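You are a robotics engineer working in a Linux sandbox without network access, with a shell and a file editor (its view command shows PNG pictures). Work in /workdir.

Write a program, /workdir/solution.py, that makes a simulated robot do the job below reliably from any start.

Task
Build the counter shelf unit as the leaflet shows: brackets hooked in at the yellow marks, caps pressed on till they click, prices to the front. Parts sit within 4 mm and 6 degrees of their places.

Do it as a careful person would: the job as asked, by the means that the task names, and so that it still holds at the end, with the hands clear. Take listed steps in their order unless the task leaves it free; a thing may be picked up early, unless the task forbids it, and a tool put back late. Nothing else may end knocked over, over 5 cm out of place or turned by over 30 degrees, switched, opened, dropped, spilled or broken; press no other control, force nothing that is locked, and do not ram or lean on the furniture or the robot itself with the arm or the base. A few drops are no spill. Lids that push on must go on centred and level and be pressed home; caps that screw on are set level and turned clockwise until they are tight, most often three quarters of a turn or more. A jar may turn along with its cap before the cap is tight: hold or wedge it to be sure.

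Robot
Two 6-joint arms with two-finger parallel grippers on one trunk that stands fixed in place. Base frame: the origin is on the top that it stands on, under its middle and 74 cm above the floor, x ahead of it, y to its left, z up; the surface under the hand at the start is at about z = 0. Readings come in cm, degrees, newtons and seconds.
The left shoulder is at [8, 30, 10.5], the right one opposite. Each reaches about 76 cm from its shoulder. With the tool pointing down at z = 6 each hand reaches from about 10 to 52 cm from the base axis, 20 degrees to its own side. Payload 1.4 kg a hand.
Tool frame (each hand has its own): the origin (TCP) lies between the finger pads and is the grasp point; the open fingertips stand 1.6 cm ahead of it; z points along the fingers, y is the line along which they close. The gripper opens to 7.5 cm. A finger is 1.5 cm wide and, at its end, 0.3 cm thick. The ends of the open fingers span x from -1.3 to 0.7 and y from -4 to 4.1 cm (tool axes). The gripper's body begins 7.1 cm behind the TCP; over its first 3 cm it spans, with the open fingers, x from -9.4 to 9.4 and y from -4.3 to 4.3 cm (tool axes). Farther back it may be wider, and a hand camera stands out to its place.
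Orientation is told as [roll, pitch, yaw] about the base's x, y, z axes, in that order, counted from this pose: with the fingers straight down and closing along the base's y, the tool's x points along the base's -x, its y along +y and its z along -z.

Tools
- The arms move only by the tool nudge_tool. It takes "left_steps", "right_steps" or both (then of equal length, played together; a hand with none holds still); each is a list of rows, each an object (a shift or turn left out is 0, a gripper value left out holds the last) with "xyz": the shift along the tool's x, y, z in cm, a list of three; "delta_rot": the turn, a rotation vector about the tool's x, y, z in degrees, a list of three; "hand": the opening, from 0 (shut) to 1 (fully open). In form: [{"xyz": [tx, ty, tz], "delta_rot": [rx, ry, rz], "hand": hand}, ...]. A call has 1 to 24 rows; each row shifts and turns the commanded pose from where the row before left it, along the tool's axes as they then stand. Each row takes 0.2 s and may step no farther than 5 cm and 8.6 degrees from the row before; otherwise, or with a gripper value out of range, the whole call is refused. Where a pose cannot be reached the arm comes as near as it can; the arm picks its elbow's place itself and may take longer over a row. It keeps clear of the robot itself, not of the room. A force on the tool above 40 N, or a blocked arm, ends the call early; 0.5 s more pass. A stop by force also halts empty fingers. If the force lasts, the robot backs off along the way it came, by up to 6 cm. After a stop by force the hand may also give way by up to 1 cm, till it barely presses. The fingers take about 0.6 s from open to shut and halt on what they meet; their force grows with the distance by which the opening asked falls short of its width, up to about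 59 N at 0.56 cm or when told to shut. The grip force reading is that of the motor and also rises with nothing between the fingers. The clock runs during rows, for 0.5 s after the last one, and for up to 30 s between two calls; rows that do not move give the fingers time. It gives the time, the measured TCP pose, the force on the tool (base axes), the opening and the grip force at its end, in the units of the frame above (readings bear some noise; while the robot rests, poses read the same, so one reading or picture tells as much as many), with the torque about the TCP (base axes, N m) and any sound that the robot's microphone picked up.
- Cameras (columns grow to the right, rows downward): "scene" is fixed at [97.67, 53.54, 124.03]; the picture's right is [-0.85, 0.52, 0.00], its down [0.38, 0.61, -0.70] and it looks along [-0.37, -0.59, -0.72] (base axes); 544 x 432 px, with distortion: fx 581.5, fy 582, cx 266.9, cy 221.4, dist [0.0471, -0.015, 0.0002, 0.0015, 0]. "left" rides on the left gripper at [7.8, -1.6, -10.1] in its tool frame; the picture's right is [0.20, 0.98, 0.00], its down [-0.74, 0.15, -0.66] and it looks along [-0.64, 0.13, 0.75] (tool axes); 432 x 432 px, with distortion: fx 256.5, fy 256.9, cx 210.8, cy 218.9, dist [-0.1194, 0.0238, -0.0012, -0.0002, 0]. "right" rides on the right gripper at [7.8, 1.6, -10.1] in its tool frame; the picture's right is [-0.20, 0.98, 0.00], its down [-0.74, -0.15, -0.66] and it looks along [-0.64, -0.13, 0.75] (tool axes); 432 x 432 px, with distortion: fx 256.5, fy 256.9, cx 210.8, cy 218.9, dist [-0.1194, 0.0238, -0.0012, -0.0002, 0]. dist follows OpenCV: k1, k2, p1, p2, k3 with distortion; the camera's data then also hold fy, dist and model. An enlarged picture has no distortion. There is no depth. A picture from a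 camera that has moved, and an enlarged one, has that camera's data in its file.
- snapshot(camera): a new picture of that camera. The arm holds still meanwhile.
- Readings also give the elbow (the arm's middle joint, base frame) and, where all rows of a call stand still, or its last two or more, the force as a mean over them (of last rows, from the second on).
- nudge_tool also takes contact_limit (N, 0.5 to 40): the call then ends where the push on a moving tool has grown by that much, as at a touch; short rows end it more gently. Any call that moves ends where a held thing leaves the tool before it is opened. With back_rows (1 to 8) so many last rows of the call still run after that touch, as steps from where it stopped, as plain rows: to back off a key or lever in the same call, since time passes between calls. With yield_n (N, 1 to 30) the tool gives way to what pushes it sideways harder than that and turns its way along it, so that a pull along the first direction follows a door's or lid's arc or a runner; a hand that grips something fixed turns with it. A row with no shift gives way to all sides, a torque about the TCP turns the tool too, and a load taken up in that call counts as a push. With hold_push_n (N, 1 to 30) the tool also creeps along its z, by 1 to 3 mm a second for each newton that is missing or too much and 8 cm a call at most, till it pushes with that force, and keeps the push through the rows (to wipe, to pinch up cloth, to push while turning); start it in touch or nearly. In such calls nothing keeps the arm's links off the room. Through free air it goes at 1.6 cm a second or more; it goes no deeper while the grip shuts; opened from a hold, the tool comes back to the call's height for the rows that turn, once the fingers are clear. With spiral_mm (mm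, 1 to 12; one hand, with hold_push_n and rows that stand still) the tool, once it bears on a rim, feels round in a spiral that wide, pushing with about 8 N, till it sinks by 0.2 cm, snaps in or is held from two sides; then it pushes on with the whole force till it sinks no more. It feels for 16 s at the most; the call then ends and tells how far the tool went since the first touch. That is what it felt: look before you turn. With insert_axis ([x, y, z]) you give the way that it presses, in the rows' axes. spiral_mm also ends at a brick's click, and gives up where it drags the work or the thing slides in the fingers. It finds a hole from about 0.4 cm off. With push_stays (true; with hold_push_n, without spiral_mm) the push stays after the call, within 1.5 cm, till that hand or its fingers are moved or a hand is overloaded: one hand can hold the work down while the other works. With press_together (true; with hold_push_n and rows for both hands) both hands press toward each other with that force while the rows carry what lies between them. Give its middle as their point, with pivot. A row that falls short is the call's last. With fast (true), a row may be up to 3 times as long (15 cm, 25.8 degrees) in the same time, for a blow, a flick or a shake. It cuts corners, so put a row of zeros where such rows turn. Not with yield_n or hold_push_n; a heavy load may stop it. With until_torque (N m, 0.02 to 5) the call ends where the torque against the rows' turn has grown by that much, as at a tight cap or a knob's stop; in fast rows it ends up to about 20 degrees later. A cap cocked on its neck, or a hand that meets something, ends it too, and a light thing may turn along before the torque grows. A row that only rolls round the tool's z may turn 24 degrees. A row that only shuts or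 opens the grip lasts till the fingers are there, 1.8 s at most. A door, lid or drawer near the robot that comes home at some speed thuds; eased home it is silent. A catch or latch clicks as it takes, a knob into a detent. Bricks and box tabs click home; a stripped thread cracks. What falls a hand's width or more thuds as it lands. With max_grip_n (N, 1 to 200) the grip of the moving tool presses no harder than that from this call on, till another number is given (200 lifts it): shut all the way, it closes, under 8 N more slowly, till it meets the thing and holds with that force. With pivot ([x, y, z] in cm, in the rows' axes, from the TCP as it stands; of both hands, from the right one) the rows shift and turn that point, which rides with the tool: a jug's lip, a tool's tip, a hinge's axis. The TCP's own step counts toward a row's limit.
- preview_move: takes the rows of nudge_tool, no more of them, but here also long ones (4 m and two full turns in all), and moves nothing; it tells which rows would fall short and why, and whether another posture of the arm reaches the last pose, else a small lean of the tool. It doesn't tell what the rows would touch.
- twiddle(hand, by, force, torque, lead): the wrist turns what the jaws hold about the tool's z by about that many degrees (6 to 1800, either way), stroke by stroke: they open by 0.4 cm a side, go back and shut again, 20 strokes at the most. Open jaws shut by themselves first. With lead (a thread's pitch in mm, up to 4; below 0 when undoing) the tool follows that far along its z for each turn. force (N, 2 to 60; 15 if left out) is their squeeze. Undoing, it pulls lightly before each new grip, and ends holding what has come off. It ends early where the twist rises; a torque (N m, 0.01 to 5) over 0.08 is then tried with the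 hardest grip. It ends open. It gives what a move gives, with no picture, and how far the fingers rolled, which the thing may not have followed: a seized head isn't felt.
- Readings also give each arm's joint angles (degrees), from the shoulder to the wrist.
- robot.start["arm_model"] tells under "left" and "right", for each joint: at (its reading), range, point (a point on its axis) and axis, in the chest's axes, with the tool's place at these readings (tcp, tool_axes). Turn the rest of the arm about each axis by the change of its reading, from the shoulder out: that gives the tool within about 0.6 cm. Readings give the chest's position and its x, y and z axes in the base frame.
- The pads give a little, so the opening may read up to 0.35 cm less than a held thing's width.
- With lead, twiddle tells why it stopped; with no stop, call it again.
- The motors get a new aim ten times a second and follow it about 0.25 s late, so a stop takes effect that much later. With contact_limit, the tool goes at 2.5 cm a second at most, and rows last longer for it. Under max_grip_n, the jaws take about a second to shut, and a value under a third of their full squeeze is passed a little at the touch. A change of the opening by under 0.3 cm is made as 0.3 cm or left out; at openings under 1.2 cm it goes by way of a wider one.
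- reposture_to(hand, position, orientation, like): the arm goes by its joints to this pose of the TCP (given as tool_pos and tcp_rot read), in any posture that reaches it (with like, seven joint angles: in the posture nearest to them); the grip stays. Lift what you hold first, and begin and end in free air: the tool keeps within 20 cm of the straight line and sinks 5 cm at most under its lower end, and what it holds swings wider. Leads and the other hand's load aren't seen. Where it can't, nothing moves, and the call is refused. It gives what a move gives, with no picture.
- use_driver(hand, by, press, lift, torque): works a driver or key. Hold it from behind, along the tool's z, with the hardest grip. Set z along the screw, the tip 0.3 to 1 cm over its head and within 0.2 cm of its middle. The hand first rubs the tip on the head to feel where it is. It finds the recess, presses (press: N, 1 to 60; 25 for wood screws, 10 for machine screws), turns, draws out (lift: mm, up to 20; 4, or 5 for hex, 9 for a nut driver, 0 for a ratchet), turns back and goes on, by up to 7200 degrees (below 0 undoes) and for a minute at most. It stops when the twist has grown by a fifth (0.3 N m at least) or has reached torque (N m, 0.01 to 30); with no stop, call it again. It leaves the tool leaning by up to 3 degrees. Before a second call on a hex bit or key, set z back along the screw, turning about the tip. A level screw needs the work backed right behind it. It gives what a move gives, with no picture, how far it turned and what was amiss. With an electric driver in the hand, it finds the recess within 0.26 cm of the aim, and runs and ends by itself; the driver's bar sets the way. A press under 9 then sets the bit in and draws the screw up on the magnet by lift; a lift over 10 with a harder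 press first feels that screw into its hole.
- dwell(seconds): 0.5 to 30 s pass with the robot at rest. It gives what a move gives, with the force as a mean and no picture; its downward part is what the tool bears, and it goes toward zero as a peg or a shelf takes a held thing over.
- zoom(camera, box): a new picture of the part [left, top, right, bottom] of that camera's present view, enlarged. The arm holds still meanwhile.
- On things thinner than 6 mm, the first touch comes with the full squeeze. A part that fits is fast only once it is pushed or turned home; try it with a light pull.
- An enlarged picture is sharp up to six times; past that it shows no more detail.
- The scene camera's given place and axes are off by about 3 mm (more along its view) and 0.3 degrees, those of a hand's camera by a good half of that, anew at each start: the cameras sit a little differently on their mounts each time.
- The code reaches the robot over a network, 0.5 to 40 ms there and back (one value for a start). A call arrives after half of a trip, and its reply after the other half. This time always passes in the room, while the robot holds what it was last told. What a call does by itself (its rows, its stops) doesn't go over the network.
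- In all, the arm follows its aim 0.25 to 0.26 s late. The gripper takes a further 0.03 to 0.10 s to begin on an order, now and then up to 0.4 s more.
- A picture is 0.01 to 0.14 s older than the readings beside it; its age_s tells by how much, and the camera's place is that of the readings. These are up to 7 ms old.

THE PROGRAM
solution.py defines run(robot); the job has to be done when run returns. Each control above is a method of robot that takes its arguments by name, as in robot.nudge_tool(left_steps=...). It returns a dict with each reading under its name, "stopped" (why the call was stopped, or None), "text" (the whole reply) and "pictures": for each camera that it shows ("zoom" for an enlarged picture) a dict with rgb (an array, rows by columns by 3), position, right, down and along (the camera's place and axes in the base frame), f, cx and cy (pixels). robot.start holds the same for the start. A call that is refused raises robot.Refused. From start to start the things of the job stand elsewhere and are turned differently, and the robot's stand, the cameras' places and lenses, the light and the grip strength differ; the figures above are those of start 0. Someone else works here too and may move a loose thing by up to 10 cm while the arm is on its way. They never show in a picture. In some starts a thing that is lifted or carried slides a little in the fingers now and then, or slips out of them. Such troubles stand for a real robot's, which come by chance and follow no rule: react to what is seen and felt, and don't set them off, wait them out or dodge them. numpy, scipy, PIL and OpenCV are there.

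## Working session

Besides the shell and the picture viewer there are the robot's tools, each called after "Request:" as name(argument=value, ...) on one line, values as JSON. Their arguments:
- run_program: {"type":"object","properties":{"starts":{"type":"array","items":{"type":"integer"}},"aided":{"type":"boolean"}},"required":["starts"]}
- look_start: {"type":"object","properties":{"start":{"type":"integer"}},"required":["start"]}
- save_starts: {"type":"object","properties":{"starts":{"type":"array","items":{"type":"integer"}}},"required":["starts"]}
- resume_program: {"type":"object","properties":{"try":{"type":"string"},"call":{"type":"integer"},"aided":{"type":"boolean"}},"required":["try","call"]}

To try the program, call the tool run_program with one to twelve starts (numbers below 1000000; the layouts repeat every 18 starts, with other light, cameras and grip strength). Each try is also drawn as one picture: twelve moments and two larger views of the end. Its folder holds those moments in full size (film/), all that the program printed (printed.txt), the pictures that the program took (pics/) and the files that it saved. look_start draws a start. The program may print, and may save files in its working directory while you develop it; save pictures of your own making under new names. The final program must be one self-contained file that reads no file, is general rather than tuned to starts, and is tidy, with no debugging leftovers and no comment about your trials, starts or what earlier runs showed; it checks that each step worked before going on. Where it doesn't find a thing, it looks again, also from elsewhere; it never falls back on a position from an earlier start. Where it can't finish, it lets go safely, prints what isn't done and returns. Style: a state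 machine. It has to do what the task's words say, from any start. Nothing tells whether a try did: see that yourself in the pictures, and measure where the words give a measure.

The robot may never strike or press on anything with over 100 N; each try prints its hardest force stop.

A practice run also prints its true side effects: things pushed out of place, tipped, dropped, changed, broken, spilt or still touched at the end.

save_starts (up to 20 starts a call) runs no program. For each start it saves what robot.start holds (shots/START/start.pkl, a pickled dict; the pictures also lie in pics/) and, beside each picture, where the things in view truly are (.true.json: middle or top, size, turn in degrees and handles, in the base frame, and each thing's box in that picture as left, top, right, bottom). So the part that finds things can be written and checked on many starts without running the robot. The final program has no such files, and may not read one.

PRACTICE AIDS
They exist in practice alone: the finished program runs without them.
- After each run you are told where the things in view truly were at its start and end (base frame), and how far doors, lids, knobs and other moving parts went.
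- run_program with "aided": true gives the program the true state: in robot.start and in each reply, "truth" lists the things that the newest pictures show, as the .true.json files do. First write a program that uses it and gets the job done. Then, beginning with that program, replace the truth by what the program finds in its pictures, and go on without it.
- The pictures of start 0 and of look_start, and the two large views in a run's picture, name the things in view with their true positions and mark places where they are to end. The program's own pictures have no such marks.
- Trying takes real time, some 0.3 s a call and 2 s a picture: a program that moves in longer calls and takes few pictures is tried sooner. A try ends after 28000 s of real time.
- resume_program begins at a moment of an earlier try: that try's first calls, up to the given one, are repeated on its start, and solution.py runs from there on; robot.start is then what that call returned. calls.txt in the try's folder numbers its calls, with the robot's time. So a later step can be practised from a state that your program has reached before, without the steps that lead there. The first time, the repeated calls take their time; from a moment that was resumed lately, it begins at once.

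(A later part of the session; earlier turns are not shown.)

```bash
cd /workdir && ls && wc -l src/*.py && cat src/70_grasp.py
```

```text
build
dev
dr
lg
lr
mont.py
pics
runs
shots
sol
solution.py
src
src_v1
src_v2
src_v3
src_v4
src_v5
src_v6
src_v7
start0
tmp
tr
v
    90 src/00_head.py
   116 src/10_arm.py
    85 src/20_shape.py
    82 src/25_parts.py
   169 src/30_world.py
   152 src/40_vision.py
   182 src/45_search.py
   145 src/50_plan.py
   193 src/60_motion.py
   112 src/70_grasp.py
    58 src/72_pass.py
    50 src/75_site.py
   189 src/78_eyes.py
   167 src/80_hands.py
   363 src/85_job.py
  2153 total


# ---------------------------------------------------------------- where the parts go and how to hold them

def hook_way(z):
    return [(3.0, 0, z + 0.9), (1.15, 0, z + 0.9), (1.3, 0, z)]


# In the leaflet's order: what bears each part, and its way in the bearers' axes: in free air, just entered, seated.
UPRIGHTS = ('upright 1', 'upright 2')
STEPS = {
    **{f'upright {k + 1}': (('base',), [(-6.2, y, 5.7), (-6.2, y, 3.2), (-6.2, y, 0.6)]) for k, y in enumerate((-11, 11))},
    **{f'panel {k + 1}': (UPRIGHTS, [(-0.76, 0, 26.6), (-0.76, 0, 24.4), (-0.76, 0, 4.48 + 7 * k)]) for k in range(3)},
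    **{f'cap {k + 1}': ((UPRIGHTS[k],), [(0, 0, 27.5), (0, 0, 26.15), (0, 0, 26)]) for k in range(2)},
}
for tier, height in ((1, 10.26), (2, 22.26)):
    STEPS.update({f'bracket {2 * tier - 1 + k}': ((UPRIGHTS[k],), hook_way(height)) for k in range(2)})
    STEPS[f'shelf {tier}'] = (f'bracket {2 * tier - 1}', f'bracket {2 * tier}'), [(5.6, 0, 1.9), (5.35, 0, 0.1), (5.33, 0, 0)]
    STEPS[f'rail {tier}'] = (f'shelf {tier}',), [(4.98, 0, 5.6), (4.98, 0, 3.7), (4.98, 0, 3.35)]

LIFT = {'upright': 6, 'panel': 7.5, 'cap': 3, 'bracket': 4, 'shelf': 4, 'rail': 4}
WIDTHS = {'base': (4.5, 27, 5), 'rack': (25, 5, 4), 'upright': (2.6, 2.8, 27), 'panel': (0.3, 20.4, 7), 'cap': (2.95, 2.95, 1.5),
          'bracket': (12, 0.3, 1.84), 'shelf': (0.25, 0.25, 1.04), 'rail': (0.92, 23.6, 2.6)}  # between the pads, along each axis
SYMMETRY = {'panel': (0, 180), 'cap': range(0, 360, 15)}


def way_of(world, name):
    """The poses that a part goes through to its seat, as its bearers now stand."""
    bearers, offsets = STEPS[name]
    poses = [world.pose(bearer) for bearer in bearers]
    if len(poses) == 1:
        return np.array([poses[0] @ at(*offset) for offset in offsets])
    ends = zip(carry(poses[0], offsets), carry(poses[1], offsets))
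    return np.array([axes_pose((a + b) / 2, np.cross(unit(b - a), UP), unit(b - a), UP) for a, b in ends])


def sits_right(world, name, leeway=1.0):
    miss = unscrew(inv(way_of(world, name)[-1]) @ world.pose(name))
    return norm(miss[3:]) < 0.35 * leeway and norm(miss[:2 if name.startswith('cap') else 3]) < 5 * leeway


PAD = at(0.1, 0, 0.9)  # the middle of the pads, in the tool's axes
GRIP_TORQUE = 10  # N cm that the pads bear before a part swings between them


def pinches(points, yaws, tilts, roll=0):
    return [(*point, roll, yaw, tilt) for point in points for yaw in yaws for tilt in tilts]


class Grasps:
    """Tool poses in a part's axes: the pads at a point, the fingers rolled about x, turned about z and then tilted."""

    def __init__(self, kind, best, rows):
        shape, rows = SHAPES[kind], np.array(rows, float)
        poses = turn(0, rows[:, 3]) @ turn(2, rows[:, 4]) @ turn(1, -rows[:, 5]) @ DOWN
        poses[:, :3, 3] = rows[:, :3]
        self.kind, self.turns, poses = kind, turn(2, np.array(SYMMETRY.get(kind, [0]))), poses @ inv(PAD)
        bodies = [hand_balls('right', self.opening(T)) for T in poses]
        clear = [(shape.distance(carry(T, body[:, :3])) - body[:, 3])[body[:, 2] < -3].min() > 0.5 for T, body in zip(poses, bodies)]
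        self.poses, self.rows = poses[clear], rows[clear]
        levers = (self.rows[:, :3] - best) * (1 - np.abs(self.poses[:, :3, 1]))
        self.flaw = 0.004 * norm(levers) ** 2 + 0.0005 * np.abs(self.rows[:, 5]) + 0.003 * self.rows[:, 3]
        self.flaw += (WEIGHTS.get(kind, 0) * norm(levers[:, :2]) / GRIP_TORQUE) ** 4 / 4

    def width(self, grasps):
        axis = np.abs(grasps[..., :3, 1]).argmax(-1)
        across_heel = (self.kind == 'bracket') & (axis == 2) & (grasps[..., 0, 3] < 5)
        return np.array(WIDTHS[self.kind])[axis] + 3.3 * across_heel

    def opening(self, grasps):
        return np.clip(1.3 * self.width(grasps) + 0.8, 1.5, 7.5)

    def room(self, world, hand, name, way, poses=None):
        """For each grasp, the room that the arm has along a way of the part, and the part's best turn about its own axis."""
        poses = self.poses if poses is None else poses
        gaps, openings = np.zeros((len(poses), len(self.turns))), self.opening(poses)
        for opening in set(openings):
            ways = np.array(way) @ self.turns[:, None] @ poses[openings == opening, None, None]
            gaps[openings == opening] = Space(world, hand, opening, [name], alone=True).room(ways)
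        return gaps.max(1), self.turns[gaps.argmax(1)]


ALL_ROUND = range(-180, 180, 10)
FACE_ON = np.r_[-120:-59:10, 60:121:10]  # for a part that lies flat
GRASPS = {kind: Grasps(kind, *family) for kind, family in {
    'base': ((-6.24, 0, 3.7), pinches([(-6.24, y, 3.7) for y in (-11.5, -8, -4, 0, 4, 8, 11.5)], (90, 270), range(-60, 61, 10))),
    'rack': ((0, 8.17, 3.3), pinches([(x, 8.17, 3.3) for x in range(-9, 10, 3)], (0, 180), range(-30, 31, 15))),
    'upright': ((0, 0, 12), pinches([(0, 0, z) for z in (10, 14, 18, 22)], (0, 90, 180, 270), range(-110, 111, 10))),
    'panel': ((0, 0, 5.9), pinches([(0, y, 5.9) for y in np.r_[-7.5:-5.5:0.25, -5:9]], (270,), np.arange(-60, 71, 7.5))
              + pinches([(0.63, y, 3.5) for y in (-4, 0, 4)], (0, 180), FACE_ON, 90)),
    'cap': ((0, 0, 1), pinches([(0, 0, 1.0)], (0,), range(-45, 61, 5))),
    'bracket': ((5, 0, -2), pinches([(x, 0, -0.8) for x in (2.5, 4, 6, 7, 8, 9, 10)] + [(2.5, 0, -2.5), (4, 0, -2.5), (5.3, 0, -2.4),
                                    (6.5, 0, -2), (2, 0, -4.2)], (0, 180), ALL_ROUND) + pinches([(10.7, 0, -0.47)], (0, 180), ALL_ROUND, 90)
                + pinches([(1, -0.63, -2.6), (10.7, -0.63, -0.47)], (0, 180), range(-40, 41, 10), 90)
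                + pinches([(1, 0.63, -2.6), (10.7, 0.63, -0.47)], (0, 180), range(140, 221, 10), 90)),
    'shelf': ((0.5, 0, 1.4), pinches([(4.98, y, 1.4) for y in (-8, -6.5, -5, -3.5, -2, 0, 2, 3.5, 5, 6.5, 8)], (90, 270), range(-50, 66, 5))
              + pinches([(-3.9, y, -0.28) for y in (-2, 0, 2)], (0, 180), FACE_ON, 90)),
    'rail': ((0, 0, 0), pinches([(0, y, -0.2) for y in range(-8, 9, 2)], (90, 270), range(-50, 66, 5))
             + pinches([(0, y, -2.4) for y in (-6, -3, 0, 3, 6)], (90, 270), range(150, 241, 10))
             + pinches([(0, y, -1.3) for y in (-5, 0, 5)], (0, 180), FACE_ON, 90)),
}.items()}


def room_to_fit(world, hand, name, poses=None):
    start, entered, seat = way_of(world, name)
    way = [start] + [between(seat, entered, share) for share in np.arange(0, 1, 8 / norm((seat - entered)[:3, 3]))]
    return GRASPS[kind_of(name)].room(world, hand, name, way, poses)


def room_to_pick(world, hand, name, poses=None):
    T = world.pose(name)
    return GRASPS[kind_of(name)].room(world, hand, name, [T, at(z=LIFT[kind_of(name)]) @ T], poses)
```

```bash
cd /workdir && cat src/85_job.py
```

```text
# ---------------------------------------------------------------- the job

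SLACK = 1.0  # between the shut fingers and what they are about to shove
RACK_SHOVES = Grasps('rack', 0, pinches([(-13.5, 1.5, 1.7)], (-20, 0, 20), range(15, 61, 5))).poses
BASE_SHOVES = Grasps('base', 0, pinches([(8.8 + SLACK, 0, 1.7)], (90, 270), range(-30, 31, 10))).poses
PRESSES = {'upright': (4, 8), 'panel': (2,), 'cap': (10, 18, 23, 28, 33), 'bracket': (3, 6), 'shelf': (2,), 'rail': (4, 8)}  # newtons
GUIDED = ('upright', 'panel')  # once entered, these slide home by their own weight
CAMERAS = ('left', 'right', 'scene')
MOST_VISITS = 9  # to one state for one part


class Job(Hands):
    """The state machine: each state does one step and gives the next state."""

    def __init__(self, robot):
        super().__init__(robot)
        self.todo, self.faults, self.visits = list(STEPS), [], collections.Counter()
        self.stage = 'survey'  # the state to go on from after trouble
        self.way_back = []  # tool poses that lead a part out of its seat
        self.spots = []  # where on its bearer a part that was let go may be
        self.sightings = {hand: [REST[hand]] for hand in SIDE}  # the postures from which the arms have been measured
        self.rack_home = self.origin = self.outlook = self.meeting = None
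        for name, T in (('pole', at()), ('wall', at()), *(('mount ' + hand, flat(RECKONED[hand].foot)) for hand in SIDE)):
            self.world.put(name, T, np.zeros(6))

    def attempt(self, state):
        self.visits[state.__name__] += 1
        if self.visits[state.__name__] > MOST_VISITS:
            return self.give_up
        try:
            return state()
        except (Trouble, ValueError) as trouble:  # a ValueError tells of a search that came up empty
            print(f'{state.__name__}: {trouble}')
            self.tried, self.failed = [], self.failed + self.tried
            return self.recover

    def lose(self, name):
        """Take a part to have fallen back to where it was picked up, if it was over that place, or else straight down."""
        world, T, self.stage = self.world, self.world.pose(name), 'pick'
        below = carry(T, shape_of(name).middle) - np.outer(np.arange(80), UP)
        with world.without([name]):
            fall = np.argmax(world.distance(below) < 1)
        world.put(name, self.origin if norm((T - self.origin)[:2, 3]) < 3 else at(z=-fall) @ T, np.zeros(6))

    def survey(self):
        """Raise the arms, pointing at the scene's camera so that they hide least, and find the kit."""
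        world = self.world
        for hand in SIDE:
            raised = np.r_[np.clip(RECKONED[hand].posture(world.pose('scene camera'))[0], -60, 60), REST[hand][1:]]
            self.anchor(hand, world.joints[hand] + (0, -6, 0, 0, 0, 0))
            self.drive(hand, [np.r_[world.joints[hand][0], raised[1:]], raised])
        self.find_kit()
        for names in (self.kit(), ['rack'], ['base'], ['tray'], ['board']):
            self.align(self.zoom('scene', corners_of(world, names)))
        self.doubt_all(1)
        return self.calibrate

    def calibrate(self):
        """Learn each arm's errors by looking at the kit from different postures."""
        world, self.stage = self.world, 'calibrate'
        for hand, seen in self.sightings.items():
            self.rest(OTHER[hand])
            for name in ('rack', 'base', 'rack', 'tray' if hand == 'right' else 'rack') * 3:
                if len(seen) < 6:
                    options = postures_to_see(world, hand, corners_of(world, ['rack', name, name]).mean(0), (28, 50))
                    q = options[RNG.choice(cdist(options, seen).min(1).argsort()[len(options) // 2:])]
                    self.travel(hand, q)
                    if self.align(self.snapshot(hand)):
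                        seen.append(q)
                    else:
                        self.take_stock()
        self.rest(hand)
        self.take_stock()
        self.rack_home = world.pose('rack')
        return self.clear_way

    def clear_way(self):
        """Shove the rack forward, if the base cannot pass it."""
        world, self.stage = self.world, 'clear_way'
        shift, _ = way_to_site(world)
        if shift > 0:
            way = [world.pose('rack') @ at(x) for x in np.linspace(0, shift + 1.5, shift // 2 + 2)]
            hand, shove, _ = self.slider('rack', way, RACK_SHOVES, 0)
            self.reach(hand, 'rack', shove, 0)
            self.slide(hand, 'rack', way[1:])
            self.let_go(hand)
            self.rest(hand)
            self.look('rack', ['scene'])
            return self.clear_way
        return self.move_base

    def move_base(self):
        """Drag the base by its ridge to where both arms reach it."""
        world = self.world
        if norm(corners_of(world, ['base']) - carry(SITE, SHAPES['base'].bounds)).max() < 2:
            return self.back_up
        way = [world.pose('base')] + way_to_site(world)[1]
        hand, grasp, count = self.slider('base', way, GRASPS['base'].poses)
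        self.reach(hand, 'base', grasp)
        self.take_hold(hand, 'base', grasp)
        self.slide(hand, 'base', way[1:count])
        self.let_go(hand)
        self.look('base', [hand, 'scene'])
        return self.move_base

    def back_up(self):
        """Shove the base back with both hands, till the rack will have room near its old place."""
        world, self.stage = self.world, 'back_up'
        site = at(np.clip(carry(self.rack_home, SHAPES['rack'].bounds)[:, 0].min() - SHAPES['base'].high[0] + 2.5, 14.3, 19))
        if (corners_of(world, ['base']) - carry(site, SHAPES['base'].bounds))[:, 0].max() < 0.7 or self.visits['back_up'] > 3:
            self.failed.clear()
            return self.pick
        ways, drags = {}, dict.fromkeys(SIDE, 8.0)
        for hand in SIDE:
            poses = at(y=11.5 * SIDE[hand]) @ BASE_SHOVES
            room = Space(world, hand, 0, ['base'], alone=True).room(np.array([world.pose('base'), at(-4) @ site]) @ poses[:, None])
            shove = poses[np.argmax(room - SIDE[hand] * poses[:, 1, 2])]
            self.reach(hand, 'base', shove, 0)
            ways[hand] = at((site @ shove - world.pose(hand))[0, 3] - SLACK - 0.25 * (1 + self.visits['back_up'])) @ world.pose(hand)
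        for hand in list(SIDE) * 14:
            left_over = (world.pose(hand) - ways[hand])[0, 3]
            if left_over > 0.2:
                goal = at(max(left_over - 1.2, 0)) @ ways[hand]
                self.glide(hand, goal, push=force_at((goal @ PAD)[:3, 3], (-drags[hand], 0, 0)))
                drags[hand] = np.clip(drags[hand] + 2 * (world.pose(hand) - goal)[0, 3], 7, 16)
        world.put('base', at(y=world.pose('base')[1, 3]) @ site, spread(0, 2, 0.5, 0))
        for hand in SIDE:
            self.let_go(hand)
        self.look('base', [hand, 'scene'])
        return self.back_up

    def pick(self):
        """Take up whichever of the like parts is easiest to bring to the next place."""
        world, name = self.world, self.todo[0]
        self.take_stock()
        self.stage, likes = 'pick', [other for other in self.todo if kind_of(other) == kind_of(name)]
        picks = {(other, hand): cramp(room_to_pick(world, hand, other)[0]) + 0.15 * self.distrust(hand, GRASPS[kind_of(name)].poses)
                 for other in likes for hand in SIDE}
        for breadth in (50, 150, 400):
            self.outlook = Outlook(world, name, breadth)
            totals = {(other, hand): costs + self.outlook.costs[hand] for (other, hand), costs in picks.items()}
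            cost, (other, hand), k = min((costs.min(), pick, costs.argmin()) for pick, costs in totals.items())
            if cost < 1.3:
                break
        if np.isinf(cost):
            raise Trouble(f'no hand can take the {name}')
        world.swap(name, other)
        grasp = self.outlook.grasps.poses[k]
        self.rest(OTHER[hand])
        grasp = room_to_pick(world, hand, name, grasp[None])[1][0] @ grasp
        self.reach(hand, name, grasp)
        self.take_hold(hand, name, grasp)
        self.origin = world.pose(name)
        world.put(name, inv(grasp), np.zeros(6), hand)
        lifted = at(z=LIFT[kind_of(name)]) @ world.pose(hand)
        self.glide(hand, lifted, 0.15, shake=1.0)
        self.settle(hand, lifted, within=0.5)
        if norm((world.pose(hand) - lifted)[:3, 3]) > 0.8:
            raise Trouble(f'the {name} does not come free')
        return self.bring

    def bring(self):
        """See how the part sits in the hand, and whether that hand can fit it."""
        world, name = self.world, self.todo[0]
        hand = world.parent[name]
        self.look(name, [hand, 'scene'])
        hold = inv(world.value[name])[None]
        grasps, costs = self.outlook.passes(hand, hold, 200)
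        costs += 0.3 * self.distrust(OTHER[hand], grasps)
        if cramp(room_to_fit(world, hand, name, hold)[0]) < costs.min():
            return self.offer
        for k in np.argsort(costs[0] + RNG.uniform(0, 0.06, len(grasps)))[:20]:
            meeting = meeting_pose(world, name, grasps[k]) if np.isfinite(costs[0, k]) else None
            if meeting is not None:
                self.meeting = meeting, grasps[k]
                return self.hand_over
        self.set_down(hand, name, self.origin)
        return self.pick

    def hand_over(self):
        world, name, (meeting, grasp) = self.world, self.todo[0], self.meeting
        giver, taker = world.parent[name], OTHER[world.parent[name]]
        self.rest(taker)
        self.move_to(giver, meeting @ inv(world.value[name]))
        self.reach(taker, name, grasp)
        self.take_hold(taker, name, grasp)
        world.put(name, inv(grasp), np.zeros(6), taker)
        self.let_go(giver)
        return self.bring

    def offer(self):
        """Hold the part just before its place, with the other hand's camera looking on, and correct by sight."""
        world, name = self.world, self.todo[0]
        hand, mates = world.parent[name], MATES[kind_of(name)]
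        self.rest(OTHER[hand])
        twist = room_to_fit(world, hand, name, inv(world.value[name])[None])[1][0]
        world.put(name, world.value[name] @ inv(twist), np.zeros(6), hand)
        start, entered, _ = self.tool_way(name)
        self.move_to(hand, way_out(world, hand, start, 3.5, unit((start - entered)[:3, 3])))
        self.watch(OTHER[hand], around(carry(way_of(world, name)[0], mates), 0.7), self.tool_way(name))
        world.loosen('base', spread(0, 0.3, 0.06, 0))
        for bearer in STEPS.keys() & STEPS[name][0]:
            world.loosen(bearer, spread(0.15, 0.4, 0.06, 0.02))
            world.observe(bearer, way_of(world, bearer)[-1][:3, 3], 0.25 if bearer.startswith('shelf') else 0.08)
        for k in range(6):
            self.look(name, CAMERAS, around(carry(way_of(world, name)[0], mates), 4 if k else 7), 0.3 if k else 1)
            if k and norm(self.misses(name, way_of(world, name)[0])).max() < 0.12 + 0.04 * k:
                break
            if room_to_fit(world, hand, name, inv(world.value[name])[None])[0] < -0.15:
                raise Trouble(f'the {name} has shifted in the hand')
            self.settle(hand, self.tool_way(name)[0], carry(world.value[name], mates))
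        return self.enter

    def enter(self):
        """Work the part into the mouth of its seat, and see that it is in."""
        world, name = self.world, self.todo[0]
        self.way_back, self.clicked = [self.tool_way(name)[0]], False
        self.advance(name, *way_of(world, name)[:2])
        self.look(name, CAMERAS, around(carry(world.pose(name), MATES[kind_of(name)]), 4), 0.5)
        if norm(self.misses(name, way_of(world, name)[1])).max() > 0.6 and not self.clicked:
            raise Trouble(f'the {name} does not go in')
        self.way_back.append(self.tool_way(name)[1])
        return self.seat

    def seat(self):
        """Take the part to its seat and press it home, a cap till it clicks."""
        world, name = self.world, self.todo[0]
        hand, T = world.parent[name], self.tool_way(name)[-1]
        if kind_of(name) in GUIDED:
            self.stage = 'release'
        if not name.startswith('cap'):
            self.advance(name, *way_of(world, name)[1:])
        if norm((world.pose(hand) - T)[:3, 3]) < 1.5:
            for force in PRESSES[kind_of(name)]:
                if not self.clicked:
                    self.glide(hand, T, 0.02, shake=1.0, push=force_at((T @ PAD)[:3, 3], -force * UP))
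            self.glide(hand, T)
        if not self.clicked and self.stage != 'release':
            self.look(name, CAMERAS)
            if name.startswith('cap') or not sits_right(world, name, 1.5):
                raise Trouble(f'the {name} is not home')
        return self.release

    def release(self):
        world, name = self.world, self.todo[0]
        hand, bearers = world.parent[name], STEPS[name][0]
        parent = bearers[0] if len(bearers) == 1 else 'base'
        self.stage, self.way_back = 'inspect', []
        self.spots = [inv(world.pose(parent)) @ T for T in (way_of(world, name)[-1], world.pose(name))]
        world.put(name, self.spots[1], np.zeros(6), parent)
        self.let_go(hand)
        return self.inspect

    def inspect(self):
        """See whether the part sits right, now that it is let go."""
        world, name = self.world, self.todo[0]
        for spot in self.spots:
            with contextlib.suppress(Trouble):
                world.put(name, spot, spread(1, 1, 0.15, 0.2), world.parent[name])
                self.look(name, CAMERAS)
                break
        else:
            if self.visits['inspect'] > 1:
                self.lose(name)
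            raise Trouble(f'the {name} is not on its seat')
        if not sits_right(world, name):
            return self.retake
        self.todo.pop(0)
        self.visits.clear()
        self.failed.clear()
        self.stage = 'pick' if self.todo else 'return_rack'
        return getattr(self, self.stage)

    def retake(self):
        """Take hold again of a part that is not quite home."""
        world, name = self.world, self.todo[0]
        grasps, way = GRASPS[kind_of(name)], [world.pose(name), way_of(world, name)[-1]]
        rooms = {hand: grasps.room(world, hand, name, way) for hand in SIDE}
        _, hand, k = min((cost, hand, k) for hand in SIDE for k, cost in enumerate(cramp(rooms[hand][0]) + grasps.flaw))
        grasp = rooms[hand][1][k] @ grasps.poses[k]
        self.rest(OTHER[hand])
        self.reach(hand, name, grasp)
        self.take_hold(hand, name, grasp)
        world.put(name, inv(world.pose(hand)) @ world.pose(name), np.zeros(6), hand)
        self.stage, self.way_back = 'pick', list(self.tool_way(name)[:2])
        return self.seat

    def return_rack(self):
        """Slide the rack back towards its old place, as far as the base lets it."""
        world = self.world
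        self.take_stock()
        start = world.pose('rack')
        spots = np.array([self.rack_home @ at(x) for x in np.arange(0, 15, 0.2)])
        goal = spots[np.argmax([ground_gap(world.pose('base'), SHAPES['rack'], T) > 0 for T in spots])]
        if norm((start - self.rack_home)[:3, 3]) < 3 or norm((start - goal)[:3, 3]) < 0.7 or self.visits['return_rack'] > 3:
            return self.finish
        way = [between(start, goal @ at(-0.8), share) for share in np.linspace(0, 1, int(norm((start - goal)[:3, 3]) / 2) + 2)]
        hand, grasp, count = self.slider('rack', way, GRASPS['rack'].poses)
        self.reach(hand, 'rack', grasp)
        self.take_hold(hand, 'rack', grasp)
        self.slide(hand, 'rack', way[1:count])
        self.let_go(hand)
        self.look('rack', [hand, 'scene'])
        return self.return_rack

    def finish(self):
        """Draw the arms clear and look the whole unit over."""
        world, self.stage = self.world, 'finish'
        for hand in SIDE:
            self.rest(hand)
        view = self.zoom('scene', corners_of(world, STEPS))
        self.align(view)
        self.faults = [f'the {name} is no longer seen on its seat' for name in STEPS if is_missing(world, view, [name], 0.25)]
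        if norm((world.pose('rack') - self.rack_home)[:3, 3]) > 5:
            self.faults.append('the rack is not back in its place')

    def recover(self):
        """After trouble: get the hands free, see what has changed, and go on from a safe state."""
        world, carrying = self.world, False
        if self.stage == 'release' or self.clicked and self.way_back:
            return self.release
        for hand in SIDE:
            self.relax(hand)
            for name in world.riders(hand):
                if not self.holds(hand, name, inv(world.value[name])):
                    if self.way_back:
                        return self.release
                    self.lose(name)
            if not world.riders(hand) and Space(world, hand, 0).gap(world.posture(hand)) < 2:
                self.let_go(hand)
            while world.riders(hand) and self.way_back:
                self.glide(hand, self.way_back.pop(), 0.1, shake=1.0)
            carrying = carrying or world.riders(hand)
        if carrying:
            return self.bring
        if self.stage != 'survey':
            for hand in SIDE:
                self.rest(hand)
            self.take_stock()
        if self.stage == 'pick' and not self.find_part(self.todo[0]):
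            return self.give_up
        return getattr(self, self.stage)

    def give_up(self):
        """Put down what is held and draw the hands clear."""
        for hand in SIDE:
            for name in self.world.riders(hand):
                with contextlib.suppress(Trouble):
                    self.set_down(hand, name, self.origin)
            with contextlib.suppress(Trouble):
                self.let_go(hand)
                self.rest(hand)


def run(robot):
    job = Job(robot)
    state = job.survey
    while state:
        state = job.attempt(state)
    faults = job.faults + [f'the {name} is not fitted' for name in job.todo]
    print('Not done: ' + '; '.join(faults) if faults else 'The shelf unit is built.')
```

```bash
cd /workdir && ls runs | tail -15 && ls runs/071_start1013 runs/071_start1013/film && cat runs/071_start1013/printed.txt && ls runs/071_start1013/pics | tail -12 && cat dev/t52.py dev/ck.py && cat src/25_parts.py
```

```text
070_start157
070_start161
070_start171
071_start1008
071_start1009
071_start1011
071_start1013
071_start1015
071_start1016
071_start1017
071_start1018
071_start1021
071_start1022
071_start1024
071_start1025
runs/071_start1013:
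calls.txt
film
film.png
pics
printed.txt
solution.py

runs/071_start1013/film:
00_0s.png
01_68s.png
02_123s.png
03_218s.png
04_337s.png
05_515s.png
06_758s.png
07_933s.png
08_1152s.png
09_1497s.png
10_1842s.png
11_2237s.png
move_base: the left arm stopped: out of reach
offer: the panel 2 has shifted in the hand
offer: the left arm stopped: stopped in row 6 (left hand): the held thing left the tool; the commanded pose is now the measured one
pick: something holds the left arm back
pick: no hand can take the rail 2
pick: no hand can take the rail 2
pick: no hand can take the rail 2
pick: no hand can take the rail 2
pick: no hand can take the rail 2
pick: no hand can take the rail 2
pick: no hand can take the rail 2
pick: no hand can take the rail 2
pick: no hand can take the rail 2
Not done: the rail 2 is not fitted
981_zoom.json
981_zoom.png
982_zoom.json
982_zoom.png
983_zoom.json
983_zoom.png
990_zoom.json
990_zoom.png
991_zoom.json
991_zoom.png
998_zoom.json
998_zoom.png
from rec import *
from ck import ck
job=ck('067_start172',1047);w=job.world;G=GRASPS['bracket'];print(len(G.rows))
def rooms(w,n):
    G=GRASPS[kind_of(n)]
    for h in SIDE:
        r=room_to_pick(w,h,n)[0];print(h,[(G.rows[k].tolist(),round(float(r[k]),2)) for k in np.argsort(-r)[:3]])
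rooms(w,job.todo[0])
run='067_start162';j0=ck(run,644);j0.lose('bracket 1');job=ck(run,652);w=job.world;w.put('bracket 1',j0.world.pose('bracket 1'),np.zeros(6))
print(carry(w.pose('bracket 1'),MID['bracket']))
t=time.process_time();print(job.hunt('bracket 1',[view(run,651,'scene'),view(run,652,'right')],8),carry(w.pose('bracket 1'),MID['bracket']),w.pose('bracket 1')[2,:3],time.process_time()-t)
rooms(w,'bracket 1')
from aid import *
def ck(run,call,nth=-1):
    f=sorted(glob.glob(f'/workdir/runs/{run}*/c{call}_*.pkl'),key=lambda x:int(x.split('_')[-2]))[nth]
    job=Job.__new__(Job);job.__dict__.update(pickle.load(open(f,'rb'))[0]);upgrade(job.world);return job


def mirrored(outline):
    return [(s * a, b) for s in (-1, 1) for a, b in outline]


def base_shape():
    y, z, socket = (-13.46, 13.46), (0, 5.06), (-7.68, -4.72)
    ridge = [box((-8.48, socket[0]), y, z), box((socket[1], -4), y, z), box(socket, y, (0, 4.8))]
    ridge += [box(socket, span, z) for span in ((y[0], -12.59), (-9.41, 9.41), (12.59, y[1]))]
    plate = box((-4, 8.48), y, (0, 2.53))
    return Shape([plate] + ridge, blocks=[plate, box((-8.5, -4), y, z)])


def upright_shape():
    y, z = (-1.4, 1.4), (0, 26)
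    spigot = np.r_[ring(0.445, 26), ring(0.445, 26.75), ring(0.3, 26.9)]
    marks = [(np.array([(1.3, s * a, h + b) for a, b in ((0.47, 0), (1.12, 0), (1.12, 1.88), (0.47, 1.88))]), np.eye(3)[0])
             for s in (-1, 1) for h in (6.56, 9.56, 18.56, 21.56)]
    return Shape([box((-0.56, 1.3), y, z), box((-1.3, -0.96), y, z), box((-0.96, -0.56), (-0.7, 0.7), z), spigot], marks,
                 [box((-1.3, 1.3), y, z), spigot])


def bracket_shape():
    y = (-0.15, 0.15)
    solids = [prism([(0, 0), (9, 0), (9, -1.54), (1.9, -5.2), (0, -5.2)], 1, y),
              box((9, 11.06), y, (-1.54, 0)), box((10.58, 11.06), y, (0, 0.6))]
    for z in (0, -3):
        head = [(-0.39, 0), (-0.88, 0), (-1.03, -0.15), (-1.03, -1.17), (-0.85, -1.36), (-0.53, -1.36), (-0.39, -1.05)]
        solids += [box((-0.39, 0), y, (z - 0.66, z)), prism(np.add(head, (0, z)), 1, y)]
    return Shape(solids, blocks=[box((-1, 4), y, (-5.2, 0)), box((4, 7), y, (-3.8, 0)), box((7, 11), y, (-2, 0)), solids[2]])


def shelf_shape():
    plate = box((-5.1, 5.1), (-12.4, 12.4), (0, 0.24))
    lip = prism([(4.85, 0.24), (5.1, 0.24), (5.1, 2.3), (5.0, 2.45), (4.95, 2.45), (4.85, 2.3)], 1, (-12.15, 12.15))
    sides = [box((-5.1, 5.1), (s * 12.15, s * 12.4), (0.24, 2.44)) for s in (-1, 1)]
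    ribs = [prism(mirrored([(10.67, 0), (10.67, -0.3), (10.2, -0.8)]), 0, (-4.57, -2.97)), box((3.02, 4.2), (-8.6, 8.6), (-0.8, 0))]
    return Shape([plate, lip, *sides, *ribs])


def tray_shape():
    solids = [box((-1.6, 11.56), (-13.24, 13.75), (0, 0.49)), box((9.57, 11.37), (-13.04, 2.95), (0.49, 4.2)),
              box((-0.8, 3.9), (-13.04, 2.95), (0.49, 1.1))]
    cheeks = [box((9.57, 11.37), 1.16 - 4.2 * k + s * np.array((0.24, 0.6)), (4.2, 5)) for k in range(4) for s in (-1, 1)]
    return Shape(solids + cheeks, blocks=solids)


# Each part has its front towards x. The rack holds uprights, panels and rails, the tray brackets, the board shelves.
SHAPES = {
    'base': base_shape(),
    'upright': upright_shape(),
    'panel': Shape([prism(mirrored([(9.9, 0), (10.2, 0.3), (10.2, 6.7), (9.9, 7)]), 0, (-0.15, 0.15))]),
    'cap': Shape([np.r_[ring(1.47, 0), ring(1.47, 1.43)]]),
    'bracket': bracket_shape(),
    'shelf': shelf_shape(),
    'rail': Shape([box((-0.46, 0.46), (-11.79, 11.79), (-2.6, 0))]),
    'rack': Shape([box((-12.5, 12.5), (-10.53, 5.66), (0, 2)), box((-12.5, 12.5), (5.66, 10.68), (0, 4))]),
    'tray': tray_shape(),
    'board': Shape([box((-12.2, 12.2), (-12.95, 12.95), (0, 0.65))]),
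    'leaflet': Shape([prism([(0, 0), (-15.1, 26.2), (-15.35, 26.05), (-0.3, 0)], 1, (-21.2, 21.2))],
                     blocks=[box((-20, -k), (-21.2, 21.2), (0, 1.75 * k + 1.75)) for k in range(15)]),
    'pole': Shape([box((-30, x), (-y, y), (0, z)) for x, y, z in ((5.5, 5.5, 5), (3.5, 4, 12), (1, 3, 18), (-1, 3, 90))]),
    'mount': Shape([box((-3.8, 3.8), (-10, 10), (0, 0.5))], blocks=[box((-3.8, 3.8), (-11, 11), (0, 6.5))]),
    'clutter': Shape([box((-15, 15), (0, 30), (0, 11))]),
    'wall': Shape([box((-25, -19), (-150, 150), (0, 100)), box((-19, 13), (-150, 150), (74, 100))]),
}
WEIGHTS = {'upright': 2.6, 'panel': 0.7, 'cap': 0.1, 'bracket': 0.5, 'shelf': 1.5, 'rail': 0.3}  # newtons
HOMES = {'upright 1': ('rack', at(2, 8.28, 0.4)), 'upright 2': ('rack', at(-8, 8.28, 0.4)),
         **{f'panel {k + 1}': ('rack', at(0, -2.24 - 3.3 * k, 0.4) @ turn(2, 90)) for k in range(3)},
         **{f'rail {k + 1}': ('rack', at(0, 1.08 + 3.2 * k, 2.98) @ turn(2, 90)) for k in range(2)},
         **{f'bracket {k + 1}': ('tray', at(0, 1.16 - 4.2 * k, 5.8)) for k in range(4)},
         **{f'shelf {k + 1}': ('board', at(6.2 - 12.4 * k, 0, 1.45)) for k in range(2)}}
SLOTS = box(np.arange(-10.4, 10.5, 0.4), (-2.24, -5.54, -8.84), (2,))  # the middles of the panels' slots in the rack


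def kind_of(name):
    return name.split()[0]


def shape_of(name):
    return SHAPES[kind_of(name)]
```

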